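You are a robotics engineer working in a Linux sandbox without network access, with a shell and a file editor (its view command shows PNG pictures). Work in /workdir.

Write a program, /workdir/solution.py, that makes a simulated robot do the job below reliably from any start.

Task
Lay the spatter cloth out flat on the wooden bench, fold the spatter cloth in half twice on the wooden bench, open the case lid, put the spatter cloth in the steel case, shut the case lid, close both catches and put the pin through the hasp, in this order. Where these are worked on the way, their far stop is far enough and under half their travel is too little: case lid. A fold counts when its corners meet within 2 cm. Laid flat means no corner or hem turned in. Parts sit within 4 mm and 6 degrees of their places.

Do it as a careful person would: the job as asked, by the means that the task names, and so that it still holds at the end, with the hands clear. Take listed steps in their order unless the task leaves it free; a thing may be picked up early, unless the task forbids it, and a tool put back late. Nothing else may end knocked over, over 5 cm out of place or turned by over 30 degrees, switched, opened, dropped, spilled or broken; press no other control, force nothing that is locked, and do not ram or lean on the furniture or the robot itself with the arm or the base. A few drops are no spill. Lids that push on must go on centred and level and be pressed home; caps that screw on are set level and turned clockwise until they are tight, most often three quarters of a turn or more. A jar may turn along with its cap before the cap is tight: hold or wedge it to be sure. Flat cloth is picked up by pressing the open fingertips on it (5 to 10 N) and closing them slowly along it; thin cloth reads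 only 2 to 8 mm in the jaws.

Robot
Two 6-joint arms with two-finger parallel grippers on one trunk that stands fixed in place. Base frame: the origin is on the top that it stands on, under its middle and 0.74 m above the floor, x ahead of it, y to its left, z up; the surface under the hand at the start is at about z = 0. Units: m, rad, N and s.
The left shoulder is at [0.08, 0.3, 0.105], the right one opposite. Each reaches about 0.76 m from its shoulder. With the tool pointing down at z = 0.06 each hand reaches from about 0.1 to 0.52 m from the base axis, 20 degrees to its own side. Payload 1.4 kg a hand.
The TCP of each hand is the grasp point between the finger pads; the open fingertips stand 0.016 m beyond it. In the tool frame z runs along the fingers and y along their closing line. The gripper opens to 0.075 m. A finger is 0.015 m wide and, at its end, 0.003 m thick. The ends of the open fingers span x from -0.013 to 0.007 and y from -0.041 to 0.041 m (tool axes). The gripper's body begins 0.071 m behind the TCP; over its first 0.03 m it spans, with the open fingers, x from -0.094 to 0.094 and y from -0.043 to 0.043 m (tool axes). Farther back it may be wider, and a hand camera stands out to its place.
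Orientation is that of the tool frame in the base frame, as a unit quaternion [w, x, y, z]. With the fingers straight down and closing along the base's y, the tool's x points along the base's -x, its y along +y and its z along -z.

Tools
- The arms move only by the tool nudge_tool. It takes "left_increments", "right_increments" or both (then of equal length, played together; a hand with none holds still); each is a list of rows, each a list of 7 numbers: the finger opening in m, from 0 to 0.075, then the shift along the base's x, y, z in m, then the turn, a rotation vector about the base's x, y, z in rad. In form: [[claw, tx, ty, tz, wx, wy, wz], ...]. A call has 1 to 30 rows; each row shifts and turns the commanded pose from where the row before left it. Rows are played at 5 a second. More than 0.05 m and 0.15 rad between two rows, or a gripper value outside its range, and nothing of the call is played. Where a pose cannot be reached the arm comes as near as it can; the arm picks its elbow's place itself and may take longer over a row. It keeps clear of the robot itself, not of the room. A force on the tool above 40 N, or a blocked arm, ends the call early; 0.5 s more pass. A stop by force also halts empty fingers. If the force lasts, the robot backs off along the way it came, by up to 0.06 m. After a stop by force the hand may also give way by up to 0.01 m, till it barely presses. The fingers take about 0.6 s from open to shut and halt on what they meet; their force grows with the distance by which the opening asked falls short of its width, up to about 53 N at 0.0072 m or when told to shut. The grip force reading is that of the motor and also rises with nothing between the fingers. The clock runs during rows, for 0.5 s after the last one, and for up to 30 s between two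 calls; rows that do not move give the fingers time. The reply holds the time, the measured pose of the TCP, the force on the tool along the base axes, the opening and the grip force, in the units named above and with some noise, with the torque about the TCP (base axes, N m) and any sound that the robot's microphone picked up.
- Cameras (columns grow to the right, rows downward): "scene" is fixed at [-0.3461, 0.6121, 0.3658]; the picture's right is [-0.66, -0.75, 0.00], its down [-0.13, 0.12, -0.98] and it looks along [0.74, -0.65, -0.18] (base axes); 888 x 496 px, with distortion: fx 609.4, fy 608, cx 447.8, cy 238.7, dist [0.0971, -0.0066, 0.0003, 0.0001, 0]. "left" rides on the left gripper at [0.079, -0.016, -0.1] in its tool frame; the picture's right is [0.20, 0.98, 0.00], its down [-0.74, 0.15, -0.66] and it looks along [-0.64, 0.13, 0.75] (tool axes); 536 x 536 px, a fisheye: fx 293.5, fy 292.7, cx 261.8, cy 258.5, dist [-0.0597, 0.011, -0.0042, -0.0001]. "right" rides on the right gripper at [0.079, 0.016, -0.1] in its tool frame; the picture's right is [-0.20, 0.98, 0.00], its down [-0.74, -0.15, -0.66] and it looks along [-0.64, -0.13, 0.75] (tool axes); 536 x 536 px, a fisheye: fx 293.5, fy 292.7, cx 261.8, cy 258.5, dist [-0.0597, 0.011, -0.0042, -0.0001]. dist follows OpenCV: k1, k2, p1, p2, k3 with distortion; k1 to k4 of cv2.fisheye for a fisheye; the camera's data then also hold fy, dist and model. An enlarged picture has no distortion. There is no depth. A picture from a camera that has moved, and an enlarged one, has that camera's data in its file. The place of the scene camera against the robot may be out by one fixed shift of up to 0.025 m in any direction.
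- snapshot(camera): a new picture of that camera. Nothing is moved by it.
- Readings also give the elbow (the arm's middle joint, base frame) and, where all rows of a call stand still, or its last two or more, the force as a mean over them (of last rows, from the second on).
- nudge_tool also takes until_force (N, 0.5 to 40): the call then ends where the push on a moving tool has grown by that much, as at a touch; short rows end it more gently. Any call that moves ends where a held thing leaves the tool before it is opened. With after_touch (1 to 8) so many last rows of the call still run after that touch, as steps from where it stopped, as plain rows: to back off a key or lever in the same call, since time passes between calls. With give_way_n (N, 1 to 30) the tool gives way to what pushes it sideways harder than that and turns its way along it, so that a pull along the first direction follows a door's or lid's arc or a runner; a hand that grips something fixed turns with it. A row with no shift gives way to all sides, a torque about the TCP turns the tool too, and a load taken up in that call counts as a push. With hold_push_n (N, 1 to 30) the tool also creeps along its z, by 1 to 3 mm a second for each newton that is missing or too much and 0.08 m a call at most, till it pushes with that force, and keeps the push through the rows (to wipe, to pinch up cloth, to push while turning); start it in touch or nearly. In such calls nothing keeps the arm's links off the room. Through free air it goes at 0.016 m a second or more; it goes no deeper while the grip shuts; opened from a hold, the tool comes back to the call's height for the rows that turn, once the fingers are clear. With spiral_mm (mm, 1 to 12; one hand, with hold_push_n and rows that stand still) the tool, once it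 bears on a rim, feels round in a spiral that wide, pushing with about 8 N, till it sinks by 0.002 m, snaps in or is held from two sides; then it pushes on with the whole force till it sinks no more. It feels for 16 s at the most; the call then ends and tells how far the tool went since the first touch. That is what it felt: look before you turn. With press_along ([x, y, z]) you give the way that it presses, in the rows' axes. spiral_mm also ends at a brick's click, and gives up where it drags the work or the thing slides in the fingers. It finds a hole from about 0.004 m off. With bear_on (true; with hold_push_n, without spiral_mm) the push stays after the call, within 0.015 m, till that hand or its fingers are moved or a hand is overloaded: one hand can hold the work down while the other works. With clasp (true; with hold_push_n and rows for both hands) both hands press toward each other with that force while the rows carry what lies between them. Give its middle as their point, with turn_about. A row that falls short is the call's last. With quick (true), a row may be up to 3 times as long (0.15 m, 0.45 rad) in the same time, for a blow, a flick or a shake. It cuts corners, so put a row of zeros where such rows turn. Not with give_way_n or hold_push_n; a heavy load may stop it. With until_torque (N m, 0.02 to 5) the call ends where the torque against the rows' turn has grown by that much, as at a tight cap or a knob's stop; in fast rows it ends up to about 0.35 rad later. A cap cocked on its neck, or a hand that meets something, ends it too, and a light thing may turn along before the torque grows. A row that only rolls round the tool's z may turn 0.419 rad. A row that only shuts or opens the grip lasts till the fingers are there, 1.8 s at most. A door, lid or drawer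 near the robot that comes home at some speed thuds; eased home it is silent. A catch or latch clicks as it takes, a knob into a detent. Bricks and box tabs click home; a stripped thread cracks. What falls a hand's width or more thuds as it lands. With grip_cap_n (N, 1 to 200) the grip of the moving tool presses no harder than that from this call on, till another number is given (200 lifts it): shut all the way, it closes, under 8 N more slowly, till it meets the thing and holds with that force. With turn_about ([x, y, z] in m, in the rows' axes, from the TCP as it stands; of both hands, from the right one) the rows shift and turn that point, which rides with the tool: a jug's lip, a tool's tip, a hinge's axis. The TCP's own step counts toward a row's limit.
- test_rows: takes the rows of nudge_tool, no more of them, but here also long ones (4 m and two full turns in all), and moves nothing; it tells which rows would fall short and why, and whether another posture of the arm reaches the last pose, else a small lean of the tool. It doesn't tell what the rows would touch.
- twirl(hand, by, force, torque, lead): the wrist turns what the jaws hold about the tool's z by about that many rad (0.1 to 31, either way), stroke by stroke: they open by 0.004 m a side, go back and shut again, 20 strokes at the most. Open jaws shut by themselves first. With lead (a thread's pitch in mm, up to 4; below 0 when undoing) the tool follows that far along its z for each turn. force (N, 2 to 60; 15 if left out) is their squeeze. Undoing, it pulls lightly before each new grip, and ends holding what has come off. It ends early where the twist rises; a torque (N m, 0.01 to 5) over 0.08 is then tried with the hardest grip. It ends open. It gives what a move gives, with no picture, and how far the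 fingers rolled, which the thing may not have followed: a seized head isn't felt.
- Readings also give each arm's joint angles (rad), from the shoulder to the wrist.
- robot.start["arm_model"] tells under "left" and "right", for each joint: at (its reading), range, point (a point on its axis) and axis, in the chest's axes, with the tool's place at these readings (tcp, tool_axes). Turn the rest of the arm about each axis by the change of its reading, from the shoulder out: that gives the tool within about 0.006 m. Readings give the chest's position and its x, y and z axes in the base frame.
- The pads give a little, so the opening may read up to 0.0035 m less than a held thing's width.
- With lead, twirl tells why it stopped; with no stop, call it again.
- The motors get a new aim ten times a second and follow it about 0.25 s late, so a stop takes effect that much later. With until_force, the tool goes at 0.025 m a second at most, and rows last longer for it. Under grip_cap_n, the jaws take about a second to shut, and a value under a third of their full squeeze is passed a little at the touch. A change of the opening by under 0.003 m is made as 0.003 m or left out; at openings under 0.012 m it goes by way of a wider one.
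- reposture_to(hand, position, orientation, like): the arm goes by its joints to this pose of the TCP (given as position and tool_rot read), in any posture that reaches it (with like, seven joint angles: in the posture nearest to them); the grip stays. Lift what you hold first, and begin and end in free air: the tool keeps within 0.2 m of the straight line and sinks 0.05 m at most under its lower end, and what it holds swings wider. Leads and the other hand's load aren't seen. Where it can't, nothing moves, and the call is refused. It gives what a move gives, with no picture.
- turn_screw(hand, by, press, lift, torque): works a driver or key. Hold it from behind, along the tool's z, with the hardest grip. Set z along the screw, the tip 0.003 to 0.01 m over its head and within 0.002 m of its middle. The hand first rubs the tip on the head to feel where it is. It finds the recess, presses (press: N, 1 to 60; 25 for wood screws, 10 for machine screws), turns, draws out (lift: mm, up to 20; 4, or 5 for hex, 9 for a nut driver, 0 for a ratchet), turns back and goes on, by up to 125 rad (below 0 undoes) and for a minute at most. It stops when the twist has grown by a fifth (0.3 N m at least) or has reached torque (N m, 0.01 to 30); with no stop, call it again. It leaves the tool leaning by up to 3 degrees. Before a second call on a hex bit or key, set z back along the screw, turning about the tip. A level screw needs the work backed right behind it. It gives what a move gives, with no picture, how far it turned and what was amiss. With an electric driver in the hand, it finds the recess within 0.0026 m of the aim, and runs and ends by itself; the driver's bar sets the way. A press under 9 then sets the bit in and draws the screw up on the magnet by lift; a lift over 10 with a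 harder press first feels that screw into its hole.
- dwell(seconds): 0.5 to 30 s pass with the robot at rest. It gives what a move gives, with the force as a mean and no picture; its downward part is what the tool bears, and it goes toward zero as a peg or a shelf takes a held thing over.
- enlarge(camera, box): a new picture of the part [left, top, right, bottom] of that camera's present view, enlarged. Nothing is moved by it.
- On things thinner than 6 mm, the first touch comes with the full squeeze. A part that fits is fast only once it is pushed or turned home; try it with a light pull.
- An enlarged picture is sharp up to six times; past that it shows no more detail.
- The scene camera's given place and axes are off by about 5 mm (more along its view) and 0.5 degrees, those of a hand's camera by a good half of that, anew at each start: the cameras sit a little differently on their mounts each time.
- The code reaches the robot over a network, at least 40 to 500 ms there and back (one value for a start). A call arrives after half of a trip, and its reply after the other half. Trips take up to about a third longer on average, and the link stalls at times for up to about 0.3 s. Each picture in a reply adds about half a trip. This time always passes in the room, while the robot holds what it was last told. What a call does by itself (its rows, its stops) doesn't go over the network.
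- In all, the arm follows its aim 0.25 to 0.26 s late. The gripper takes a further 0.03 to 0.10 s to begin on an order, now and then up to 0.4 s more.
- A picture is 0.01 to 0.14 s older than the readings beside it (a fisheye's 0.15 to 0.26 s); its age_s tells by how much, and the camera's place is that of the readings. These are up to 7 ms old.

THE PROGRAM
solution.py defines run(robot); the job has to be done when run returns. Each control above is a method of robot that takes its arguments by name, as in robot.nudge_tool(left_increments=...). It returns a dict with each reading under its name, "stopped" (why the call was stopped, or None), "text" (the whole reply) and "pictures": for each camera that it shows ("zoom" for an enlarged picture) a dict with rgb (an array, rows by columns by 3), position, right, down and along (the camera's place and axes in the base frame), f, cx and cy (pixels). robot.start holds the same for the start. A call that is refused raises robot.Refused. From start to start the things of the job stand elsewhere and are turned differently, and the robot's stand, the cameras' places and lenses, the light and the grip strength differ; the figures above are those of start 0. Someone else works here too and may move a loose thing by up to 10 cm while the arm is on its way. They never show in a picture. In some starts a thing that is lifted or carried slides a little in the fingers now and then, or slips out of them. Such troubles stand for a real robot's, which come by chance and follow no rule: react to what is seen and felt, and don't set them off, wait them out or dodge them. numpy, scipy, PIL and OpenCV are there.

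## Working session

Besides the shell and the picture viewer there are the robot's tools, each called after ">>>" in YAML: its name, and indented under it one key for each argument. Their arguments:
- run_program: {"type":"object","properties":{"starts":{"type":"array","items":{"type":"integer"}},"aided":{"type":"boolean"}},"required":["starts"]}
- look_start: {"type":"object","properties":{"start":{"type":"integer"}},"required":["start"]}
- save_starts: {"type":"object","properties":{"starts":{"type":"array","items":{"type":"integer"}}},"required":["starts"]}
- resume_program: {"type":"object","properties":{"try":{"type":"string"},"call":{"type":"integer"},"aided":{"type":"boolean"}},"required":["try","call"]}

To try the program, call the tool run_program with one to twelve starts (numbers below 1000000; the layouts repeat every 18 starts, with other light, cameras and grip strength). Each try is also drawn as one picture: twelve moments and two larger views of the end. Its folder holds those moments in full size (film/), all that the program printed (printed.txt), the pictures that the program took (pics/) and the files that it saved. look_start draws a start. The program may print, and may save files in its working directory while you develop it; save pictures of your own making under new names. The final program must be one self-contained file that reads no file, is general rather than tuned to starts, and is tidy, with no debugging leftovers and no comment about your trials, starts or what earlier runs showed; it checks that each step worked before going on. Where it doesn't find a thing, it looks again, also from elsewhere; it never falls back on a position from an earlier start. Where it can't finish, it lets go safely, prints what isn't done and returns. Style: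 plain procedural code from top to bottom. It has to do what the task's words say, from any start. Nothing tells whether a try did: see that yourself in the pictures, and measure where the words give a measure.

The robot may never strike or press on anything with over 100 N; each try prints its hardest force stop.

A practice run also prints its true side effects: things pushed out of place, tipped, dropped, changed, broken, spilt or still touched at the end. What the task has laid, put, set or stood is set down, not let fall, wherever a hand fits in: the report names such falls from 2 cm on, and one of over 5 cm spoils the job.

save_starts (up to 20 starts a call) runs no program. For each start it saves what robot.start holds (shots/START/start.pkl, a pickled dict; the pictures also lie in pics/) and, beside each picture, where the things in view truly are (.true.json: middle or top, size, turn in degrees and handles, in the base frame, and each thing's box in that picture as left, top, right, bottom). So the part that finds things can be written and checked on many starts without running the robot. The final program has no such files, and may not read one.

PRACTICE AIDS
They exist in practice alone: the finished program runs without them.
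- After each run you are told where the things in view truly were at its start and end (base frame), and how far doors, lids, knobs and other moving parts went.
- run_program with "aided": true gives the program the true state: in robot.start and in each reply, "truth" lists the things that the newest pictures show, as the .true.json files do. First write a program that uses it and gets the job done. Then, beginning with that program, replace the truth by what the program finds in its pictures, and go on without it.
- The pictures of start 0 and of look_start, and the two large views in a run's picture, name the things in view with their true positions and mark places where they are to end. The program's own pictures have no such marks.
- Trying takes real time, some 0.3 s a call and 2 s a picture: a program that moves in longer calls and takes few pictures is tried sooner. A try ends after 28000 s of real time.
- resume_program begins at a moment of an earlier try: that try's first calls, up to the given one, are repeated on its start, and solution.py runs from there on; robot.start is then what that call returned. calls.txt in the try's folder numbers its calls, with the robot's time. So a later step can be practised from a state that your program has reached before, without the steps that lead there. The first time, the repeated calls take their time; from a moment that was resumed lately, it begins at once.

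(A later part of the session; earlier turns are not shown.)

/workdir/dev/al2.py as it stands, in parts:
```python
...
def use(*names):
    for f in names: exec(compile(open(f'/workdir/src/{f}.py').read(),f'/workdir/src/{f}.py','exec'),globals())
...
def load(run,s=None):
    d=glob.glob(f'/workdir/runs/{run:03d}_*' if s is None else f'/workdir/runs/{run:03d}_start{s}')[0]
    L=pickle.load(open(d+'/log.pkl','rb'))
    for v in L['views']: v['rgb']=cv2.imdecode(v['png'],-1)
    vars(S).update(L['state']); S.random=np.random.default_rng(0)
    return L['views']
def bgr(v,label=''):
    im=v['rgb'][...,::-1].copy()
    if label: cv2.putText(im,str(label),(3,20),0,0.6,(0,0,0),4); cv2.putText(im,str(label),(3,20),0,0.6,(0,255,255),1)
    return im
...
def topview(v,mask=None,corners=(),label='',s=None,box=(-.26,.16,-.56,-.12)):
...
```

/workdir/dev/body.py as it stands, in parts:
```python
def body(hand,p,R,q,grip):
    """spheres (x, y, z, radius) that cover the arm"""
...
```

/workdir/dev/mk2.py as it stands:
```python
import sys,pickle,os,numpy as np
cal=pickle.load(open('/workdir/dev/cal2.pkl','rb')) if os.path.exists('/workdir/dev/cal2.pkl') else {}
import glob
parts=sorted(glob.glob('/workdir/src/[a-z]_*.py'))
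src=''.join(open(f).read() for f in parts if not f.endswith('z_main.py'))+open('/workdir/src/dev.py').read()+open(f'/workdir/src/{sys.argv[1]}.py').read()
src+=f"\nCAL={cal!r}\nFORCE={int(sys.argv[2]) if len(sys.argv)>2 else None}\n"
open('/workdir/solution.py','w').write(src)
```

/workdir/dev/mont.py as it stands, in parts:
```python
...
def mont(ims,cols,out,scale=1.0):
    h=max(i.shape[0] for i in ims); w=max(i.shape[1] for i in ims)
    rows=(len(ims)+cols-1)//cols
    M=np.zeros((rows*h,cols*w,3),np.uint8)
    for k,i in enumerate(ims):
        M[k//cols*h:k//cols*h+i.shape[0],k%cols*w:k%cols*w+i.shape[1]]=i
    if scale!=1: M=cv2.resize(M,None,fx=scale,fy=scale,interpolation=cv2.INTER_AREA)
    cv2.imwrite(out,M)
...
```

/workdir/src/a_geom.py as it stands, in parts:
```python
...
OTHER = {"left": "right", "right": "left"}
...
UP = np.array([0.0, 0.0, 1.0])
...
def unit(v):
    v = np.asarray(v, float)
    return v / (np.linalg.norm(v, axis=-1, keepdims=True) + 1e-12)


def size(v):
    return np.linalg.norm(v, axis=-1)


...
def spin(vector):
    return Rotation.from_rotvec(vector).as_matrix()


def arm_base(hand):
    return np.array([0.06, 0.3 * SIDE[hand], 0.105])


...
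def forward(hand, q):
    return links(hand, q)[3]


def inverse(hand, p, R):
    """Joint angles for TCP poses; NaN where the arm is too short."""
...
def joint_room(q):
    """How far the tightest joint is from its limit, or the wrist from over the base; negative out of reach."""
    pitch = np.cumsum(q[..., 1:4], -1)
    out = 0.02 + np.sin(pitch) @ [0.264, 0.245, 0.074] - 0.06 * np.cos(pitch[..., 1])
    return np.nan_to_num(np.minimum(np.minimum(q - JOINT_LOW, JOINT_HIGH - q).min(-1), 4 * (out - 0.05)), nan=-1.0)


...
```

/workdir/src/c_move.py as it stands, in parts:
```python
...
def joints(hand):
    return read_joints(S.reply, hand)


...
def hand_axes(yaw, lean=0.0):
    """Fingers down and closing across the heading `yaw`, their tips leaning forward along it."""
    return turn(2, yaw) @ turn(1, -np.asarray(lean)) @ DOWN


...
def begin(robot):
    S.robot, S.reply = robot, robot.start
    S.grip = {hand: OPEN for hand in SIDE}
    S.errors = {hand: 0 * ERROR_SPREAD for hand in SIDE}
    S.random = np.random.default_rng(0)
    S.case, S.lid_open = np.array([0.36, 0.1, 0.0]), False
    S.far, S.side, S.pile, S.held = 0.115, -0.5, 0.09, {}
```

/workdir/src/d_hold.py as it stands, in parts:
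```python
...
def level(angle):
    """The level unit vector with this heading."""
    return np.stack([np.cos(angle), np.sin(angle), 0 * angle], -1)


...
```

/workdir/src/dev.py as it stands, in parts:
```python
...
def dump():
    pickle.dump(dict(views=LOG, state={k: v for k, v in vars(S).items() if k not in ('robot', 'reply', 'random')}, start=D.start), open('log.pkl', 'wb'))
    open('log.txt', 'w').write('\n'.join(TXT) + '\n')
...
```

```bash
cd /workdir; for s in 1 2 3 8 9 17 4; do echo == $s; grep -E "STATE|corners |PAIR|pair|pinched|no grips|take_corner|sweep|Failed|turned" runs/013_start$s/log.txt | grep -v "    " | cut -c1-210; done
```

```text
== 1
[12 t=24 w=46] STATE 0 0.29 0.072 [[-0.028,-0.282,0.001],[-0.016,-0.437,0.001],[-0.069,-0.336,0.054],[-0.149,-0.254,0.001]] area 0.2849 views 4 last 3
[12 t=24 w=46]   corners ('c1', 2.1, 55) ('c3', 2.3, 17) ('x', 2.4, 72) ('x', 5.1, 133)
[12 t=24 w=47] take_corner right [-0.0173,-0.4393,0.001] doubt 2.06 cost 0.002599 lean 0 opening 0.05
[14 t=31 w=58]   view 4 right main/take_all/take_corner [[-0.03,-0.282,0.001],[-0.018,-0.437,0.001],[-0.071,-0.336,0.054],[-0.151,-0.254,0.001]] 0.29 0.072
[19 t=37 w=72]   view 5 right take_all/take_corner/pinch [[-0.03,-0.282,0.001],[-0.018,-0.436,0.001],[-0.071,-0.336,0.054],[-0.151,-0.254,0.001]] 0.29 0.072
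[24 t=49 w=116]   view 6 right take_all/take_corner/pinch [[-0.023,-0.281,0.001],[-0.01,-0.417,0.023],[-0.073,-0.332,0.049],[-0.151,-0.254,0.001]] 0.29 0.068
[24 t=49 w=116] pinched right 0.0025
[24 t=49 w=116] take_corner left [-0.1494,-0.2559,0.001] doubt 2.284 cost 0.3889 lean 0.6 opening 0.05
[26 t=55 w=141]   view 7 left main/take_all/take_corner [[-0.023,-0.281,0.001],[-0.01,-0.417,0.023],[-0.073,-0.332,0.049],[-0.151,-0.254,0.001]] 0.29 0.068
[33 t=63 w=172]   view 8 left take_all/take_corner/pinch [[-0.023,-0.281,0.001],[-0.01,-0.417,0.022],[-0.073,-0.332,0.049],[-0.152,-0.26,0.001]] 0.29 0.068
[38 t=75 w=234]   view 9 left take_all/take_corner/pinch [[-0.023,-0.281,0.001],[-0.011,-0.417,0.022],[-0.076,-0.329,0.046],[-0.15,-0.286,0.021]] 0.28 0.062
[38 t=75 w=234] pinched left 0.0025
[52 t=103 w=353] take_corner right [-0.1005,-0.3045,0.001] doubt 0.9885 cost 0.4239 lean 0.35 opening 0.05
[54 t=109 w=375]   view 13 right main/take_tip/take_corner [[-0.057,-0.346,0.001],[0.097,-0.525,0.006],[-0.102,-0.302,0.001],[0.07,-0.189,0.036]] 0.49 0.049
[59 t=115 w=395]   view 14 right take_tip/take_corner/pinch [[-0.055,-0.345,0.001],[0.094,-0.525,0.005],[-0.101,-0.302,0.001],[0.07,-0.189,0.036]] 0.49 0.049
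[63 t=126 w=443]   view 15 right take_tip/take_corner/pinch [[-0.057,-0.344,0.001],[0.064,-0.525,0.005],[-0.087,-0.308,0.011],[0.07,-0.189,0.036]] 0.47 0.049
[63 t=126 w=443] pinched right 0.0029
[63 t=126 w=443] turned -0.3496 1.056 0.9512
[88 t=181 w=591] STATE 1 0.82 0.035 [[0.006,-0.226,0.001],[0.103,-0.446,0.001],[-0.203,-0.474,0.001],[-0.166,-0.194,0.009]] area 0.8639 views 5 last 23
[88 t=181 w=591]   corners ('c2', 2.0, 15) ('c1', 2.9, 14) ('x', 3.6, 20) ('x', 4.0, 20) ('x', 6.1, 209)
[88 t=181 w=592]   pair [0.0723,-0.2067,0.001] [0.1083,-0.4475,0.001] trailing swing -0.1482 [5.4387,9.9271]
[88 t=181 w=592]   pair [0.0628,-0.2018,0.001] [0.1083,-0.4475,0.001] trailing swing -0.1829 [5.4387,4.2666]
[88 t=181 w=593] no grips
== 2
[10 t=20 w=35] STATE 0 0.28 0.053 [[-0.04,-0.243,0.001],[0.032,-0.369,0.001],[-0.018,-0.318,0.034],[-0.173,-0.269,0.001]] area 0.258 views 3 last 2
[10 t=20 w=35]   corners ('c1', 2.3, 41) ('c3', 2.4, 42) ('x', 3.5, 151) ('x', 4.5, 93)
[10 t=20 w=36] take_corner right [0.029,-0.3694,0.001] doubt 2.32 cost 0.000185 lean 0 opening 0.05
[12 t=27 w=45]   view 3 right main/take_all/take_corner [[-0.042,-0.243,0.001],[0.029,-0.37,0.001],[-0.02,-0.318,0.034],[-0.175,-0.268,0.001]] 0.28 0.053
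[17 t=31 w=57]   view 4 right take_all/take_corner/pinch [[-0.042,-0.243,0.001],[0.029,-0.37,0.001],[-0.02,-0.318,0.034],[-0.175,-0.268,0.001]] 0.28 0.053
[22 t=39 w=89]   view 5 right take_all/take_corner/pinch [[-0.041,-0.243,0.003],[0.026,-0.351,0.015],[-0.017,-0.323,0.035],[-0.175,-0.268,0.001]] 0.28 0.053
[22 t=39 w=89] pinched right 0.0023
[22 t=39 w=89] take_corner left [-0.1757,-0.2702,0.001] doubt 2.357 cost 0.5238 lean 0.7 opening 0.05
[24 t=45 w=110]   view 6 left main/take_all/take_corner [[-0.041,-0.243,0.003],[0.025,-0.351,0.015],[-0.017,-0.323,0.035],[-0.175,-0.268,0.001]] 0.28 0.053
[29 t=50 w=129]   view 7 left take_all/take_corner/pinch [[-0.043,-0.244,0.003],[0.025,-0.351,0.015],[-0.017,-0.323,0.035],[-0.173,-0.272,0.001]] 0.27 0.053
[34 t=61 w=173]   view 8 left take_all/take_corner/pinch [[-0.043,-0.244,0.002],[0.025,-0.351,0.015],[-0.02,-0.32,0.037],[-0.159,-0.294,0.012]] 0.26 0.06
[34 t=61 w=173] pinched left 0.0027
[48 t=100 w=321] take_corner right [-0.1344,-0.3332,0.001] doubt 1.259 cost 0.616 lean 0.1 opening 0.05
[50 t=103 w=335]   view 12 right main/take_tip/take_corner [[-0.051,-0.341,0.001],[0.081,-0.537,0.001],[-0.135,-0.331,0.001],[0.086,-0.196,0.033]] 0.59 0.049
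[58 t=110 w=358]   view 13 right take_tip/take_corner/pinch [[-0.051,-0.341,0.001],[0.081,-0.537,0.001],[-0.135,-0.331,0.001],[0.086,-0.196,0.033]] 0.59 0.048
[65 t=116 w=379]   view 14 right take_tip/take_corner/pinch [[-0.051,-0.341,0.001],[0.081,-0.537,0.001],[-0.135,-0.331,0.001],[0.086,-0.196,0.033]] 0.59 0.048
[65 t=116 w=379] pinched right 0
[67 t=120 w=391] take_corner right [-0.1344,-0.3332,0.001] doubt 1.259 cost 0.616 lean 0.1 opening 0.05
[69 t=122 w=403]   view 15 right main/take_tip/take_corner [[-0.051,-0.341,0.001],[0.081,-0.537,0.001],[-0.135,-0.331,0.001],[0.085,-0.196,0.033]] 0.59 0.048
[77 t=129 w=425]   view 16 right take_tip/take_corner/pinch [[-0.051,-0.341,0.001],[0.081,-0.537,0.001],[-0.135,-0.331,0.001],[0.085,-0.196,0.033]] 0.59 0.048
[84 t=135 w=447]   view 17 right take_tip/take_corner/pinch [[-0.051,-0.341,0.001],[0.081,-0.537,0.001],[-0.135,-0.331,0.001],[0.085,-0.196,0.032]] 0.59 0.048
[84 t=135 w=447] pinched right 0
[99 t=168 w=508] STATE 1 0.61 0.035 [[-0.048,-0.341,0.001],[0.085,-0.536,0.001],[-0.133,-0.332,0.001],[0.092,-0.185,0.001]] area 0.6192 views 5 last 22
[99 t=168 w=508]   corners ('c2', 1.0, 13) ('c1', 2.8, 14) ('x', 3.4, 39)
[99 t=168 w=508]   pair [-0.1331,-0.3348,0.001] [0.0835,-0.5423,0.001] leading swing -0.8071 [211.0645,45.0069]
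[99 t=168 w=508]   pair [0.0699,-0.1589,0.001] [-0.1331,-0.3348,0.001] leading swing 0.8567 [0.3632,244.8021]
[99 t=168 w=509] no grips
== 3
[12 t=22 w=39] STATE 0 0.29 0.072 [[-0.024,-0.238,0.001],[0.039,-0.376,0.001],[-0.042,-0.305,0.047],[-0.176,-0.271,0.001]] area 0.2933 views 4 last 3
[12 t=22 w=39]   corners ('c1', 2.0, 39) ('c3', 2.8, 78) ('x', 2.9, 112) ('x', 3.4, 37)
[12 t=22 w=40] no grips
== 8
[10 t=16 w=34] STATE 0 0.3 0.049 [[-0.011,-0.241,0.001],[0.053,-0.376,0.002],[-0.059,-0.274,0.036],[-0.149,-0.257,0.001]] area 0.2924 views 3 last 2
[10 t=16 w=34]   corners ('c3', 1.5, 17) ('c1', 1.9, 45) ('x', 3.8, 85)
[10 t=16 w=35] take_corner right [-0.1627,-0.35,0.001] doubt 3.825 cost 0.01028 lean 0 opening 0.05
[12 t=22 w=45]   view 3 right main/take_all/take_corner [[-0.012,-0.241,0.001],[0.052,-0.375,0.002],[-0.06,-0.274,0.036],[-0.15,-0.257,0.001]] 0.3 0.049
[17 t=26 w=62]   view 4 right take_all/take_corner/pinch [[-0.012,-0.241,0.001],[0.052,-0.375,0.002],[-0.064,-0.269,0.027],[-0.15,-0.257,0.001]] 0.29 0.05
[21 t=36 w=113]   view 5 right take_all/take_corner/pinch [[-0.012,-0.241,0.001],[0.054,-0.375,0.001],[-0.084,-0.27,0.008],[-0.156,-0.255,0.001]] 0.3 0.049
[21 t=36 w=113] pinched right 0.0026
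[21 t=36 w=113] take_corner left [0.0532,-0.3768,0.001] doubt 1.884 cost 0.49 lean 0.65 opening 0.05
[23 t=42 w=133]   view 6 left main/take_all/take_corner [[-0.012,-0.241,0.001],[0.054,-0.375,0.001],[-0.084,-0.27,0.008],[-0.156,-0.255,0.001]] 0.3 0.049
[31 t=48 w=160]   view 7 left take_all/take_corner/pinch [[-0.012,-0.241,0.001],[0.054,-0.38,0.001],[-0.084,-0.27,0.008],[-0.156,-0.255,0.001]] 0.3 0.049
[35 t=53 w=183]   view 8 left take_all/take_corner/pinch [[-0.012,-0.241,0.001],[0.048,-0.377,0.001],[-0.083,-0.27,0.009],[-0.156,-0.255,0.001]] 0.3 0.048
[35 t=53 w=183] pinched left 0.002
[62 t=113 w=367] STATE 1 0.54 0.045 [[-0.093,-0.247,0.001],[0.002,-0.177,0.001],[0.038,-0.4,0.033],[-0.008,-0.529,0.001]] area 0.541 views 5 last 17
[62 t=113 w=367]   corners ('c3', 1.8, 9) ('x', 4.6, 257) ('x', 5.1, 141)
[62 t=113 w=368] no grips
== 9
[8 t=12 w=24] STATE 0 0.27 0.054 [[-0.021,-0.254,0.001],[0.056,-0.384,0.001],[-0.042,-0.264,0.022],[-0.147,-0.266,0.001]] area 0.2607 views 2 last 1
[8 t=12 w=24]   corners ('c1', 2.6, 113) ('c3', 2.7, 70) ('x', 2.9, 75) ('c0', 5.3, 105) ('x', 5.4, 80)
[8 t=12 w=26] take_corner right [0.0534,-0.3861,0.001] doubt 2.623 cost 0.00342 lean 0.05 opening 0.05
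[10 t=20 w=38]   view 2 right main/take_all/take_corner [[-0.026,-0.253,0.001],[0.051,-0.384,0.001],[-0.047,-0.263,0.022],[-0.152,-0.265,0.001]] 0.27 0.054
[15 t=25 w=53]   view 3 right take_all/take_corner/pinch [[-0.026,-0.253,0.001],[0.051,-0.384,0.001],[-0.047,-0.263,0.022],[-0.152,-0.265,0.001]] 0.27 0.054
[19 t=36 w=92]   view 4 right take_all/take_corner/pinch [[-0.018,-0.239,0.004],[0.054,-0.368,0.02],[-0.044,-0.265,0.015],[-0.152,-0.265,0.001]] 0.27 0.053
[19 t=36 w=92] pinched right 0.0027
[19 t=36 w=92] take_corner left [-0.1507,-0.2673,0.001] doubt 2.696 cost 0.3757 lean 0.3 opening 0.05
[21 t=42 w=121]   view 5 left main/take_all/take_corner [[-0.018,-0.239,0.004],[0.054,-0.368,0.02],[-0.044,-0.265,0.015],[-0.152,-0.265,0.001]] 0.27 0.053
[27 t=49 w=151]   view 6 left take_all/take_corner/pinch [[-0.015,-0.237,0.005],[0.054,-0.368,0.02],[-0.053,-0.266,0.002],[-0.157,-0.267,0.001]] 0.28 0.051
[34 t=63 w=215]   view 7 left take_all/take_corner/pinch [[-0.01,-0.232,0.002],[0.054,-0.368,0.02],[-0.072,-0.248,0.002],[-0.147,-0.261,0.006]] 0.28 0.053
[34 t=63 w=215] pinched left 0.0035
[58 t=132 w=441] STATE 1 0.25 0.057 [[0.125,-0.347,0.012],[0.041,-0.455,0.001],[0.126,-0.234,0.013],[0.035,-0.197,0.002]] area 0.243 views 4 last 15
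[58 t=132 w=441] no grips
== 17
[10 t=18 w=34] STATE 0 0.27 0.066 [[0.017,-0.289,0.001],[0.054,-0.424,0.001],[0.041,-0.345,0.062],[-0.117,-0.252,0.001]] area 0.2652 views 3 last 2
[10 t=18 w=34]   corners ('c1', 1.9, 36) ('x', 3.3, 36) ('c3', 3.4, 61)
[10 t=18 w=34]   pair [-0.1488,-0.3148,0.001] [0.0564,-0.4258,0.001] leading swing -1.075 [0.0075,0.5802]
[10 t=18 w=34] PAIR leading 0.025
[10 t=18 w=34] sweep True
[10 t=18 w=34] take_corner right [0.0564,-0.4258,0.001] doubt 1.887 cost 0.007539 lean 0.05 opening 0.037
[12 t=23 w=44]   view 3 right main/take_all/take_corner [[0.018,-0.29,0.001],[0.055,-0.425,0.001],[0.042,-0.346,0.062],[-0.116,-0.254,0.001]] 0.27 0.066
[17 t=29 w=58]   view 4 right take_all/take_corner/pinch [[0.018,-0.29,0.001],[0.055,-0.425,0.001],[0.042,-0.346,0.062],[-0.116,-0.254,0.001]] 0.27 0.066
[22 t=36 w=86]   view 5 right take_all/take_corner/pinch [[0.021,-0.29,0.001],[0.058,-0.412,0.022],[0.045,-0.346,0.059],[-0.116,-0.254,0.001]] 0.28 0.064
[22 t=36 w=86] pinched right 0.0006
[22 t=36 w=86] take_corner left [-0.1488,-0.3148,0.001] doubt 3.34 cost 0.5802 lean 0.7 opening 0.037
[24 t=42 w=108]   view 6 left main/take_all/take_corner [[0.021,-0.29,0.001],[0.058,-0.412,0.022],[0.045,-0.346,0.059],[-0.116,-0.254,0.001]] 0.28 0.064
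[29 t=48 w=131]   view 7 left take_all/take_corner/pinch [[0.021,-0.289,0.001],[0.058,-0.412,0.022],[0.036,-0.34,0.067],[-0.117,-0.26,0.001]] 0.27 0.067
[34 t=60 w=179]   view 8 left take_all/take_corner/pinch [[0.021,-0.289,0.001],[0.057,-0.412,0.022],[0.03,-0.337,0.069],[-0.119,-0.263,0.001]] 0.27 0.069
[34 t=60 w=179] pinched left 0
[36 t=64 w=191] take_corner left [-0.1488,-0.3148,0.001] doubt 3.34 cost 0.5802 lean 0.7 opening 0.037
[38 t=68 w=208]   view 9 left main/take_all/take_corner [[0.021,-0.289,0.001],[0.057,-0.412,0.022],[0.03,-0.337,0.069],[-0.119,-0.263,0.001]] 0.27 0.069
[43 t=74 w=230]   view 10 left take_all/take_corner/pinch [[0.021,-0.289,0.001],[0.057,-0.412,0.021],[0.03,-0.336,0.068],[-0.118,-0.269,0.001]] 0.27 0.068
[48 t=84 w=279]   view 11 left take_all/take_corner/pinch [[0.02,-0.288,0.001],[0.057,-0.412,0.021],[0.023,-0.331,0.068],[-0.123,-0.269,0.001]] 0.27 0.068
[48 t=84 w=279] pinched left 0.0021
[48 t=84 w=279] turned -1.055 -1.339 -1.127
[85 t=163 w=587] STATE 1 0.45 0.046 [[0.03,-0.332,0.004],[-0.132,-0.484,0.029],[-0.028,-0.293,0.003],[-0.133,-0.216,0.012]] area 0.4486 views 5 last 23
[85 t=163 w=587]   corners ('c0', 1.5, 10)
[85 t=163 w=587] no grips
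== 4
[10 t=13 w=27] STATE 0 0.29 0.056 [[0.013,-0.222,0.005],[0.074,-0.363,0.001],[0.036,-0.317,0.032],[-0.142,-0.256,0.001]] area 0.2798 views 3 last 2
[10 t=13 w=27]   corners ('c1', 2.0, 30) ('c3', 2.7, 74) ('x', 4.5, 86) ('x', 5.4, 227)
[10 t=13 w=28] take_corner right [0.071,-0.3633,0.001] doubt 1.962 cost 0.02434 lean 0.15 opening 0.05
[12 t=20 w=40]   view 3 right main/take_all/take_corner [[0.01,-0.222,0.005],[0.07,-0.363,0.001],[0.032,-0.317,0.032],[-0.145,-0.255,0.001]] 0.29 0.056
[17 t=25 w=51]   view 4 right take_all/take_corner/pinch [[0.01,-0.222,0.005],[0.07,-0.363,0.001],[0.032,-0.317,0.032],[-0.145,-0.255,0.001]] 0.29 0.056
[21 t=36 w=89]   view 5 right take_all/take_corner/pinch [[0.008,-0.224,0.008],[0.059,-0.353,0.008],[0.016,-0.321,0.052],[-0.145,-0.255,0.001]] 0.3 0.052
[21 t=36 w=89] pinched right 0.0023
[21 t=36 w=89] take_corner left [-0.1457,-0.2578,0.001] doubt 2.663 cost 0.4262 lean 0.5 opening 0.05
  File "solution.py", line 886, in take_corner
<run_path>.Failed: the left arm met something on its way
```

```bash
cd /workdir; cat > /tmp/a.py <<'E'
exec(open('/workdir/dev/al2.py').read()); use('b_calib','c_move','d_hold','e_see')
ims=[]
for s in (1,2,8,9,17):
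    V=load(13,s)
    ims.append(topview(V[0],label=s,s=s))
    for k in (-3,-1): ims.append(topview(V[k],label=s,s=s))
import cv2
rows=[np.hstack(ims[i:i+3]) for i in range(0,15,3)]
cv2.imwrite('/tmp/a.png',cv2.resize(np.vstack(rows),None,fx=.8,fy=.8,interpolation=cv2.INTER_AREA))
E
python3 /tmp/a.py; cat dev/mont.py
```

```text
import sys,cv2,numpy as np
def mont(ims,cols,out,scale=1.0):
    h=max(i.shape[0] for i in ims); w=max(i.shape[1] for i in ims)
    rows=(len(ims)+cols-1)//cols
    M=np.zeros((rows*h,cols*w,3),np.uint8)
    for k,i in enumerate(ims):
        M[k//cols*h:k//cols*h+i.shape[0],k%cols*w:k%cols*w+i.shape[1]]=i
    if scale!=1: M=cv2.resize(M,None,fx=scale,fy=scale,interpolation=cv2.INTER_AREA)
    cv2.imwrite(out,M)
if __name__=='__main__':
    out=sys.argv[1]; cols=int(sys.argv[2]); sc=float(sys.argv[3])
    ims=[]
    for f in sys.argv[4:]:
        i=cv2.imread(f); 
        cv2.putText(i,f[-34:],(3,18),0,0.55,(0,0,0),3); cv2.putText(i,f[-34:],(3,18),0,0.55,(0,255,255),1); ims.append(i)
    mont(ims,cols,out,sc)
```

View /tmp/a.png

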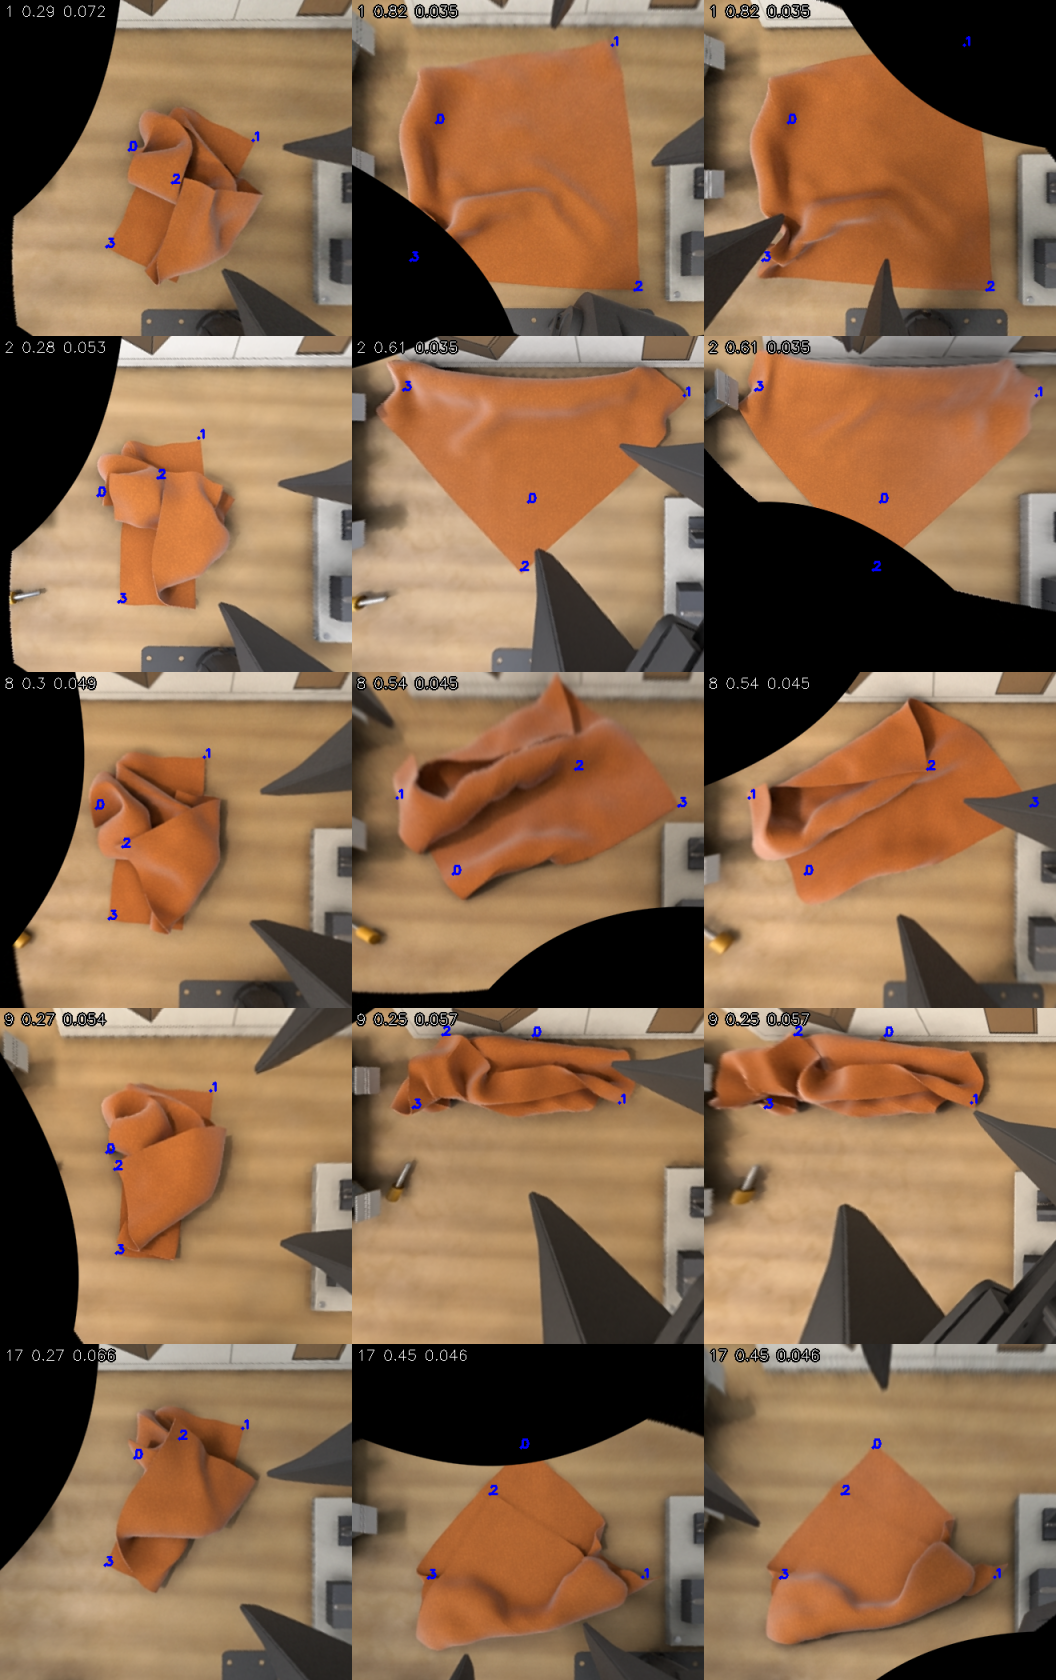

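```bash
cd /workdir; awk '/\[48 t=100/,/\[66 /' runs/013_start2/log.txt | grep -v view | cut -c1-250; echo; grep -B3 -A1 -iE "force|block" runs/013_start4/log.txt | cut -c1-330 | tail -8; echo;  grep -B4 -A1 -iE "force|block" runs/013_start17/log.txt | cut -c1-330 | tail -12
```

```text
[48 t=100 w=321] take_corner right [-0.1344,-0.3332,0.001] doubt 1.259 cost 0.616 lean 0.1 opening 0.05
[49 t=103 w=332]     take_corner/hover/travel r 11 tip [-0.1121,-0.3276,0.0628] F [0.7,-0.9,1.0] w 0.05 0 
[50 t=103 w=335] again [[-0.0008,-0.0013,0.0]]
[51 t=104 w=339]     take_corner/pinch/go r 3 tip [-0.1125,-0.3281,0.0524] F [0.8,0.5,1.6] w 0.05 0 
[52 t=105 w=342]     take_tip/take_corner/pinch/settle r 1 tip [-0.1125,-0.3281,0.0524] F [0.8,-0.3,0.2] w 0.05 0 
[53 t=106 w=345]     take_tip/take_corner/pinch/settle r 1 tip [-0.113,-0.3284,0.052] F [0.5,-0.5,0.2] w 0.05 0 
[54 t=107 w=347]     take_tip/take_corner/pinch/settle r 1 tip [-0.113,-0.3284,0.052] F [0.7,0.1,1.1] w 0.05 0 
[55 t=108 w=350]     take_tip/take_corner/pinch/settle r 1 tip [-0.113,-0.3284,0.052] F [0.5,0.1,1.4] w 0.05 0 
[56 t=109 w=353]     take_tip/take_corner/pinch/shift r 1 tip [-0.113,-0.3284,0.052] F [0.7,-0.2,0.5] w 0.05 0 
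[57 t=110 w=356]     take_tip/take_corner/pinch/fingers r 3 tip [-0.113,-0.3284,0.052] F [-0.1,0.3,0.2] w 0.05 0.1 
[59 t=111 w=361]     take_tip/take_corner/pinch/fingers r 13 tip [-0.1133,-0.3292,0.0485] F [0.2,-0.2,0.6] w 0.046 0.1 
[60 t=112 w=366]     take_corner/pinch/ease/shift r 1 tip [-0.1148,-0.3293,0.0705] F [0.2,0.1,-0.7] w 0 42.7 
[61 t=113 w=369]     take_corner/pinch/ease/settle r 1 tip [-0.1125,-0.328,0.0524] F [0.2,-1.3,0.4] w 0 43.3 
[62 t=114 w=372]     take_corner/pinch/ease/settle r 1 tip [-0.1125,-0.328,0.0524] F [-0.9,-0.7,0.7] w 0 43.3 
[63 t=115 w=375]     take_corner/pinch/ease/settle r 1 tip [-0.1125,-0.328,0.0524] F [-0.5,-0.4,0.7] w 0 43.4 
[64 t=116 w=377]     take_corner/pinch/ease/settle r 1 tip [-0.113,-0.3283,0.0519] F [0.6,-0.4,0.0] w 0 43.3 
[65 t=116 w=379] pinched right 0
[66 t=118 w=386]     take_tip/let_go/fingers r 4 tip [-0.1132,-0.3287,0.0512] F [-0.1,0.2,1.0] w 0.0399 0.2 

[21 t=36 w=89]   view 5 right take_all/take_corner/pinch [[0.008,-0.224,0.008],[0.059,-0.353,0.008],[0.016,-0.321,0.052],[-0.145,-0.255,0.001]] 0.3 0.052
[21 t=36 w=89] pinched right 0.0023
[21 t=36 w=89] take_corner left [-0.1457,-0.2578,0.001] doubt 2.663 cost 0.4262 lean 0.5 opening 0.05
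[22 t=42 w=117]     take_corner/hover/travel l 27 tip [-0.0646,-0.2183,0.0995] F [-0.4,-0.5,0.5] w 0.05 0 stopped in row 27 (right hand): the arm was blocked; the commanded pose is now the measured one the left forearm leant on something, up to 10 N stops so far: 1 stopped in row 27 (right hand): the arm was blocked; the command
Traceback (most recent call last):

[72 t=126 w=489]     lay_sheet/let_go/fingers l 4 tip [-0.2059,-0.23,0.0103] F [0.1,3.8,20.3] w 0.0493 0 
[72 t=126 w=489]     lay_sheet/let_go/fingers r 4 tip [-0.2275,-0.4946,0.0198] F [3.3,0.6,8.2] w 0.0282 0.1 
[72 t=126 w=489] carry left room 0.8971 clear 0.0338 jump 0.05713 z [-0.0838,-0.652,-0.7535] y [0.9946,-0.0085,-0.1033]
[72 t=126 w=489] carry right room -0.004809 clear -0.0285 jump 0.6453 z [-0.4052,-0.048,-0.913] y [-0.1185,0.9929,0.0003]
[73 t=128 w=498]     lay_sheet/let_go/carry l 16 tip [-0.2044,-0.2334,0.0149] F [0.1,0.8,0.3] w 0.0498 0.1 stopped in row 6 (right hand): the force on the tool passed its limit at 40 N (the readings are from after the stop); the commanded pose is now the measured one the right forearm leant on something, up to 24 N stops so far:
[73 t=128 w=498]     lay_sheet/let_go/carry r 16 tip [-0.2171,-0.4972,0.0345] F [1.8,0.7,0.4] w 0.0419 0.8 stopped in row 6 (right hand): the force on the tool passed its limit at 40 N (the readings are from after the stop); the commanded pose is now the measured one the right forearm leant on something, up to 24 N stops so far:
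[74 t=136 w=528]     park/travel l 30 tip [0.0384,0.0459,0.2942] F [-0.1,-0.1,2.2] w 0.0747 0  stops so far: 1, the hardest at 40 N
```

```bash
cd /workdir; cat > /tmp/a.py <<'E'
exec(open('/workdir/dev/al2.py').read()); use('b_calib','c_move','d_hold','e_see')
V=load(13,2); ims=[bgr(V[k],k)[120:420,110:420] for k in (12,13,14)]
V=load(13,1); ims+=[bgr(V[k],k)[120:420,110:420] for k in (13,14,15)]
mont(ims,3,'/tmp/a.png',1.3)
E
python3 /tmp/a.py
```

```text
(no output)
```

View /tmp/a.png

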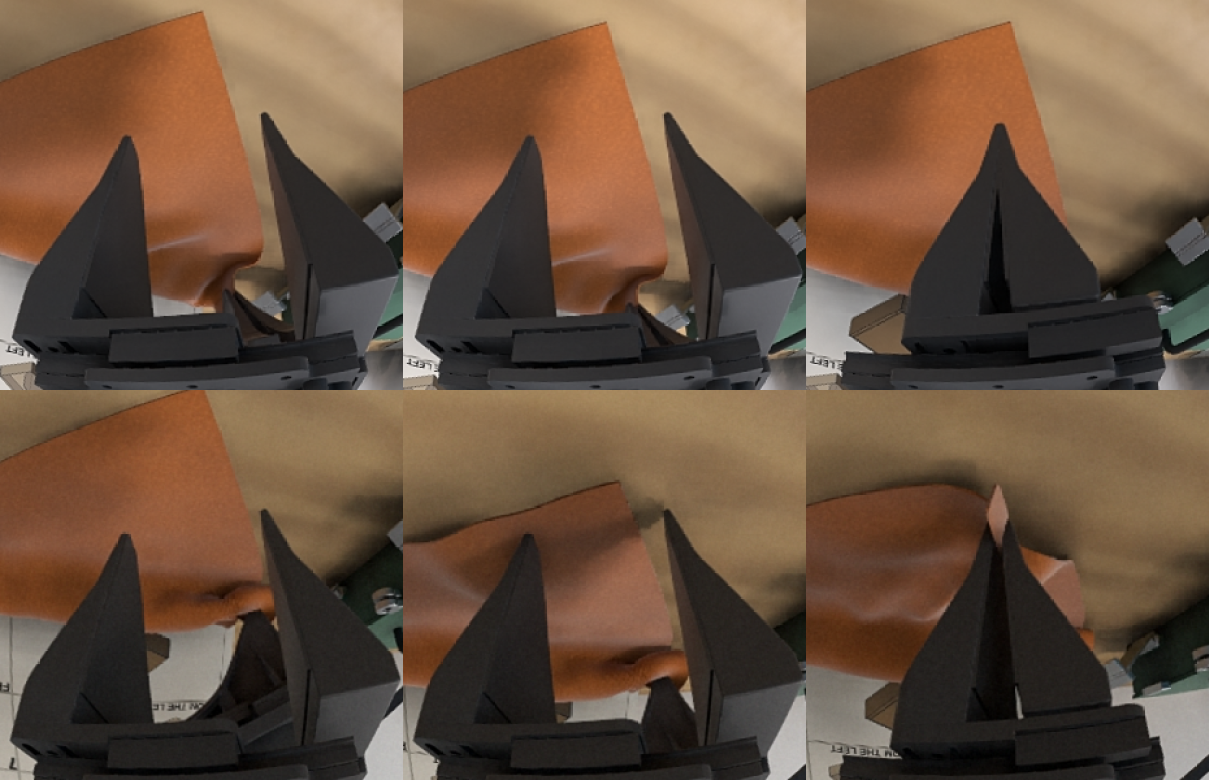

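```bash
cd /workdir; cat > /tmp/a.py <<'E'
exec(open('/workdir/dev/al2.py').read()); use('b_calib','c_move','d_hold','e_see')
for s,ks in ((2,(12,13,14)),(1,(13,14))):
  V=load(13,s)
  for k in ks:
    v=V[k]; q=v['q']; c,r=body('right',q,v['grip']); oc,orr=v['arms']
    print(s,k,q,forward('right',q)[0],'room',joint_room(q))
    d=size(c[:,None]-oc[8:-2])-r[:,None]-(orr[8:-2]-.008); i,j=np.unravel_index(d.argmin(),d.shape); print('  other',d.min(),i,j,c[i],oc[8+j])
    d=size(c[:25,None]-c[-4:])-r[:25,None]-r[-4:]; i,j=np.unravel_index(d.argmin(),d.shape); print('  own',d.min(),i,j,c[i],c[-4+j])
E
python3 /tmp/a.py; sed -n 50,54p runs/013_start2/calls.txt | cut -c1-400; ls runs/013_start2 runs/013_start2/film; cat dev/body.py | head -40
```

```text
2 12 [ 0.468  -0.387   2.297   1.066  -0.0328 -0.154 ] [ 0.2106 -0.2253  0.0802] room 0.47
  other 0.03168548578197336 25 25 [ 0.2956 -0.1876  0.2531] [ 0.3966 -0.1376  0.2129]
  own 0.008122923855439064 24 1 [ 0.1276 -0.2814  0.1709] [ 0.0654 -0.304   0.1717]
2 13 [ 0.468  -0.372   2.332   1.028  -0.0318 -0.154 ] [ 0.21   -0.2258  0.0692] room 0.508
  other 0.027228304552174912 25 25 [ 0.2965 -0.1871  0.2411] [ 0.3967 -0.1376  0.2132]
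  own 0.008003605195417728 24 1 [ 0.1275 -0.2815  0.1612] [ 0.0663 -0.3036  0.1721]
2 14 [ 0.475  -0.375   2.334   1.026  -0.0248 -0.147 ] [ 0.2098 -0.2256  0.0692] room 0.51
  other 0.027794713447162195 25 25 [ 0.2952 -0.1858  0.2413] [ 0.3967 -0.1376  0.2132]
  own 0.007850094044960336 24 1 [ 0.1269 -0.2808  0.1609] [ 0.0661 -0.3037  0.172 ]
1 13 [ 0.449  -0.384   2.327   0.883  -0.0118 -0.059 ] [ 0.244  -0.212   0.0745] room 0.5764391216650222
  other 0.03487744839135745 25 25 [ 0.2889 -0.1911  0.2717] [ 0.3972 -0.1456  0.2355]
  own 0.02923592455652225 24 0 [ 0.1338 -0.2528  0.1454] [ 0.0683 -0.2966  0.108 ]
1 14 [ 0.45   -0.318   2.529   0.606  -0.0158 -0.072 ] [ 0.2447 -0.2114  0.0158] room 0.5249999999999999
  other 0.03208004257757524 25 25 [ 0.2873 -0.1916  0.2136] [ 0.3963 -0.1462  0.2355]
  own 0.023084457874469423 24 0 [ 0.1338 -0.2543  0.0857] [ 0.0683 -0.2966  0.108 ]
50 103.5 s snapshot
51 104.5 s nudge_tool
52 105.4 s nudge_tool
53 106.2 s nudge_tool
54 107.1 s nudge_tool
runs/013_start2:
calls.txt
film
film.png
log.pkl
log.txt
pics
printed.txt
solution.py

runs/013_start2/film:
00_0s.png
01_16s.png
02_37s.png
03_45s.png
04_65s.png
05_71s.png
06_100s.png
07_111s.png
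08_125s.png
09_132s.png
10_151s.png
11_168s.png

def body(hand,p,R,q,grip):
    """spheres (x, y, z, radius) that cover the arm"""
    _,_,(s,e,w1,w2)=fk(hand,q,True)
    h=grip/2; y=CAM_P[hand][1]
    T=np.array([[x,sg*(h+d),z,r] for sg in (1,-1) for x,d,z,r in ((-0.002,0.002,0.006,0.005),(-0.012,0.005,-0.012,0.011),(-0.028,0.012,-0.034,0.017),(-0.05,0.014,-0.058,0.022))]
      +[[x,yy,-0.08,0.02] for x in (-0.076,-0.044,-0.015) for yy in (-0.032,0.032)]
      +[[-0.044,0,-0.11,0.034],[-0.044,0,-0.15,0.034],[0.03,y/2,-0.11,0.01],[0.085,y,-0.104,0.02]])
    out=[np.c_[p+T[:,:3]@R.T,T[:,3]]]
    F=rz(q[0])@ry(q[1]+q[2]+q[3])
    out.append([[*(w2+F@[-0.065,0,-0.005]),0.04],[*(w2+F@[-0.03,0,-0.04]),0.035],[*w1,0.045],[*e,0.05]])
    F=rz(q[0])@ry(q[1]+q[2])
    out.append([[*(e+F@[-0.06,0,t]),0.035] for t in (0.05,0.1,0.15,0.2)]+[[*(s+(e-s)*t),0.037] for t in (0,0.2,0.4,0.6,0.8)]+[[0.06,0.3*SIDE[hand],0.05,0.045]])
    return np.vstack(out)
```

```bash
cd /workdir
cat > src/x6.py <<'E'
def main(robot):
    begin(robot); rng=np.random.default_rng(int(abs(robot.start['left_position'][2])*1e4)); out=[]
    for n in range(150):
        kind=n%3; h='right' if kind==0 else 'left'
        for _ in range(500):
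            if kind==0: a=rng.uniform(-1.5,1.5); end=arm_base(h)*[1,1,0]+level(a)*0.05+UP*rng.choice([.02,.02,.06,.15,.3]); beg=end+level(a)*0.2; yaw=a+rng.uniform(-2,2)
            elif kind==1: end=np.array([rng.uniform(.04,.1),rng.uniform(-.2,0),rng.choice([.02,.1,.25])]); beg=end+[.2,0,0]; yaw=rng.uniform(-2.8,0.3)
            else: end=np.array([rng.uniform(.2,.42),-.27,rng.uniform(.03,.3)]); beg=end+[0,.2,0]; yaw=rng.uniform(-2.8,0.3)
            R=spin(np.r_[rng.normal(size=2)*0.45,0])@hand_axes(yaw)
            if kind: R=spin(np.cross(-UP,unit((end-arm_base(h))*[1,1,0]))*0.6)@R
            P=np.linspace(beg,end,26); q=inverse(h,P,np.broadcast_to(R,(26,3,3)))
            if (joint_room(q)[:18]>0.1).all(): break
        p0,R0=forward(h,joints(h))
        rows=[[0.05,*(beg-p0),*Rotation.from_matrix(R@R0.T).as_rotvec()]]+[[0.05,*(P[1]-P[0]),0,0,0]]*25
        r=robot.test_rows(**{h+'_increments':[list(map(float,x)) for x in rows]})
        out.append((kind,h,q,P,R,joints(OTHER[h]),r['text'],{k:v for k,v in r.items() if k not in('text','pictures','truth')}))
    pickle.dump(out,open('rows.pkl','wb'))
E
python3 dev/mk2.py x6
```

```text
(no output)
```

>>> run_program:
  starts: [0]

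```text
start 0: the program ran to its end; ended at 43 s after 150 calls; force stops 0; side effects: none; picture: runs/014_start0/film.png
truly, at the start (base frame, m): spatter cloth middle [0.361, -0.178, 0.016], its own corners [[0.397, -0.097, 0.001], [0.461, -0.24, 0.001], [0.394, -0.152, 0.048], [0.254, -0.112, 0.001]], 30% lying open; wooden bench top [0.295, 0.2, 0.0], turned 90.0 degrees; case lid middle [0.37, 0.088, 0.054], turned to -0.0 degrees (shut 0.0, open 102.0); steel case top [0.37, 0.095, 0.004], turned 0.0 degrees; locking pin middle [0.114, 0.11, 0.008], turned 70.0 degrees; bracket rib middle [0.435, 0.34, 0.041], turned -90.0 degrees; clamp nut middle [0.345, 0.332, 0.022], turned -90.0 degrees; clamp strap middle [0.375, 0.39, 0.025], turned -90.0 degrees; clamp nut middle [0.27, 0.332, 0.022], turned -90.0 degrees; clamp strap middle [0.375, 0.446, 0.025], turned -90.0 degrees; box leaflet middle [0.589, -0.31, 0.133], turned -90.0 degrees; heel pin middle [0.26, 0.39, 0.025], turned -90.0 degrees; stop pin middle [0.2, 0.334, 0.035], turned -90.0 degrees; heel pin middle [0.26, 0.446, 0.025], turned -90.0 degrees; tee weld sample middle [0.295, -0.465, 0.022], turned -90.0 degrees; steel case middle [0.356, 0.083, 0.025], turned 0.0 degrees
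truly, at the end (base frame, m): spatter cloth middle [0.361, -0.178, 0.016], its own corners [[0.397, -0.097, 0.001], [0.461, -0.24, 0.001], [0.394, -0.152, 0.048], [0.254, -0.112, 0.001]], 30% lying open; wooden bench top [0.295, 0.2, 0.0], turned 90.0 degrees; case lid middle [0.37, 0.088, 0.054], turned to -0.0 degrees (shut 0.0, open 102.0); steel case top [0.37, 0.095, 0.004], turned 0.0 degrees; locking pin middle [0.114, 0.11, 0.008], turned 70.0 degrees; bracket rib middle [0.435, 0.34, 0.041], turned -90.0 degrees; clamp nut middle [0.345, 0.332, 0.022], turned -90.0 degrees; clamp strap middle [0.375, 0.39, 0.025], turned -90.0 degrees; clamp nut middle [0.27, 0.332, 0.022], turned -90.0 degrees; clamp strap middle [0.375, 0.446, 0.025], turned -90.0 degrees; box leaflet middle [0.589, -0.31, 0.133], turned -90.0 degrees; heel pin middle [0.26, 0.39, 0.025], turned -90.0 degrees; stop pin middle [0.2, 0.334, 0.035], turned -90.0 degrees; heel pin middle [0.26, 0.446, 0.025], turned -90.0 degrees; tee weld sample middle [0.295, -0.465, 0.022], turned -90.0 degrees; steel case middle [0.356, 0.083, 0.025], turned 0.0 degrees
truly, parts that move: case lid turns from 0 (shut) to 102 (open) degrees: -0 at the start, -0 to -0 on the way, -0 at the end
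```

```bash
cd /workdir; cat > /tmp/a.py <<'E'
import pickle,re,collections
o=pickle.load(open('/workdir/runs/014_start0/rows.pkl','rb'))
for k in range(9): print(o[k][0],o[k][6][:700].replace('\n',' | '),list(o[k][7])); print()
E
python3 /tmp/a.py
```

```text
0 right hand would fall short: row 14, 15, 16, 17, 18, 19, 20, 21, 22, 23, 24, 25, 26 (row 14: the arm would meet the robot's body; short by 0.01 m and 0.0 rad; no clear posture reaches the last pose from here) ['stopped', 'right hand would fall short']

1 every row is in reach ['stopped', 'every row is in reach']

2 every row is in reach ['stopped', 'every row is in reach']

0 right hand would fall short: row 18, 19, 20, 21, 22, 23, 24, 25, 26 (row 18: the arm would meet the robot's body; short by 0.006 m and 0.0 rad; no clear posture reaches the last pose from here) ['stopped', 'right hand would fall short']

1 every row is in reach ['stopped', 'every row is in reach']

2 every row is in reach ['stopped', 'every row is in reach']

0 right hand would fall short: row 16, 17, 18, 19, 20, 21, 22, 23, 24, 25, 26 (row 16: the arm would meet the robot's body; short by 0.005 m and 0.0 rad; no clear posture reaches the last pose from here) ['stopped', 'right hand would fall short']

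1 every row is in reach ['stopped', 'every row is in reach']

2 every row is in reach ['stopped', 'every row is in reach']
```

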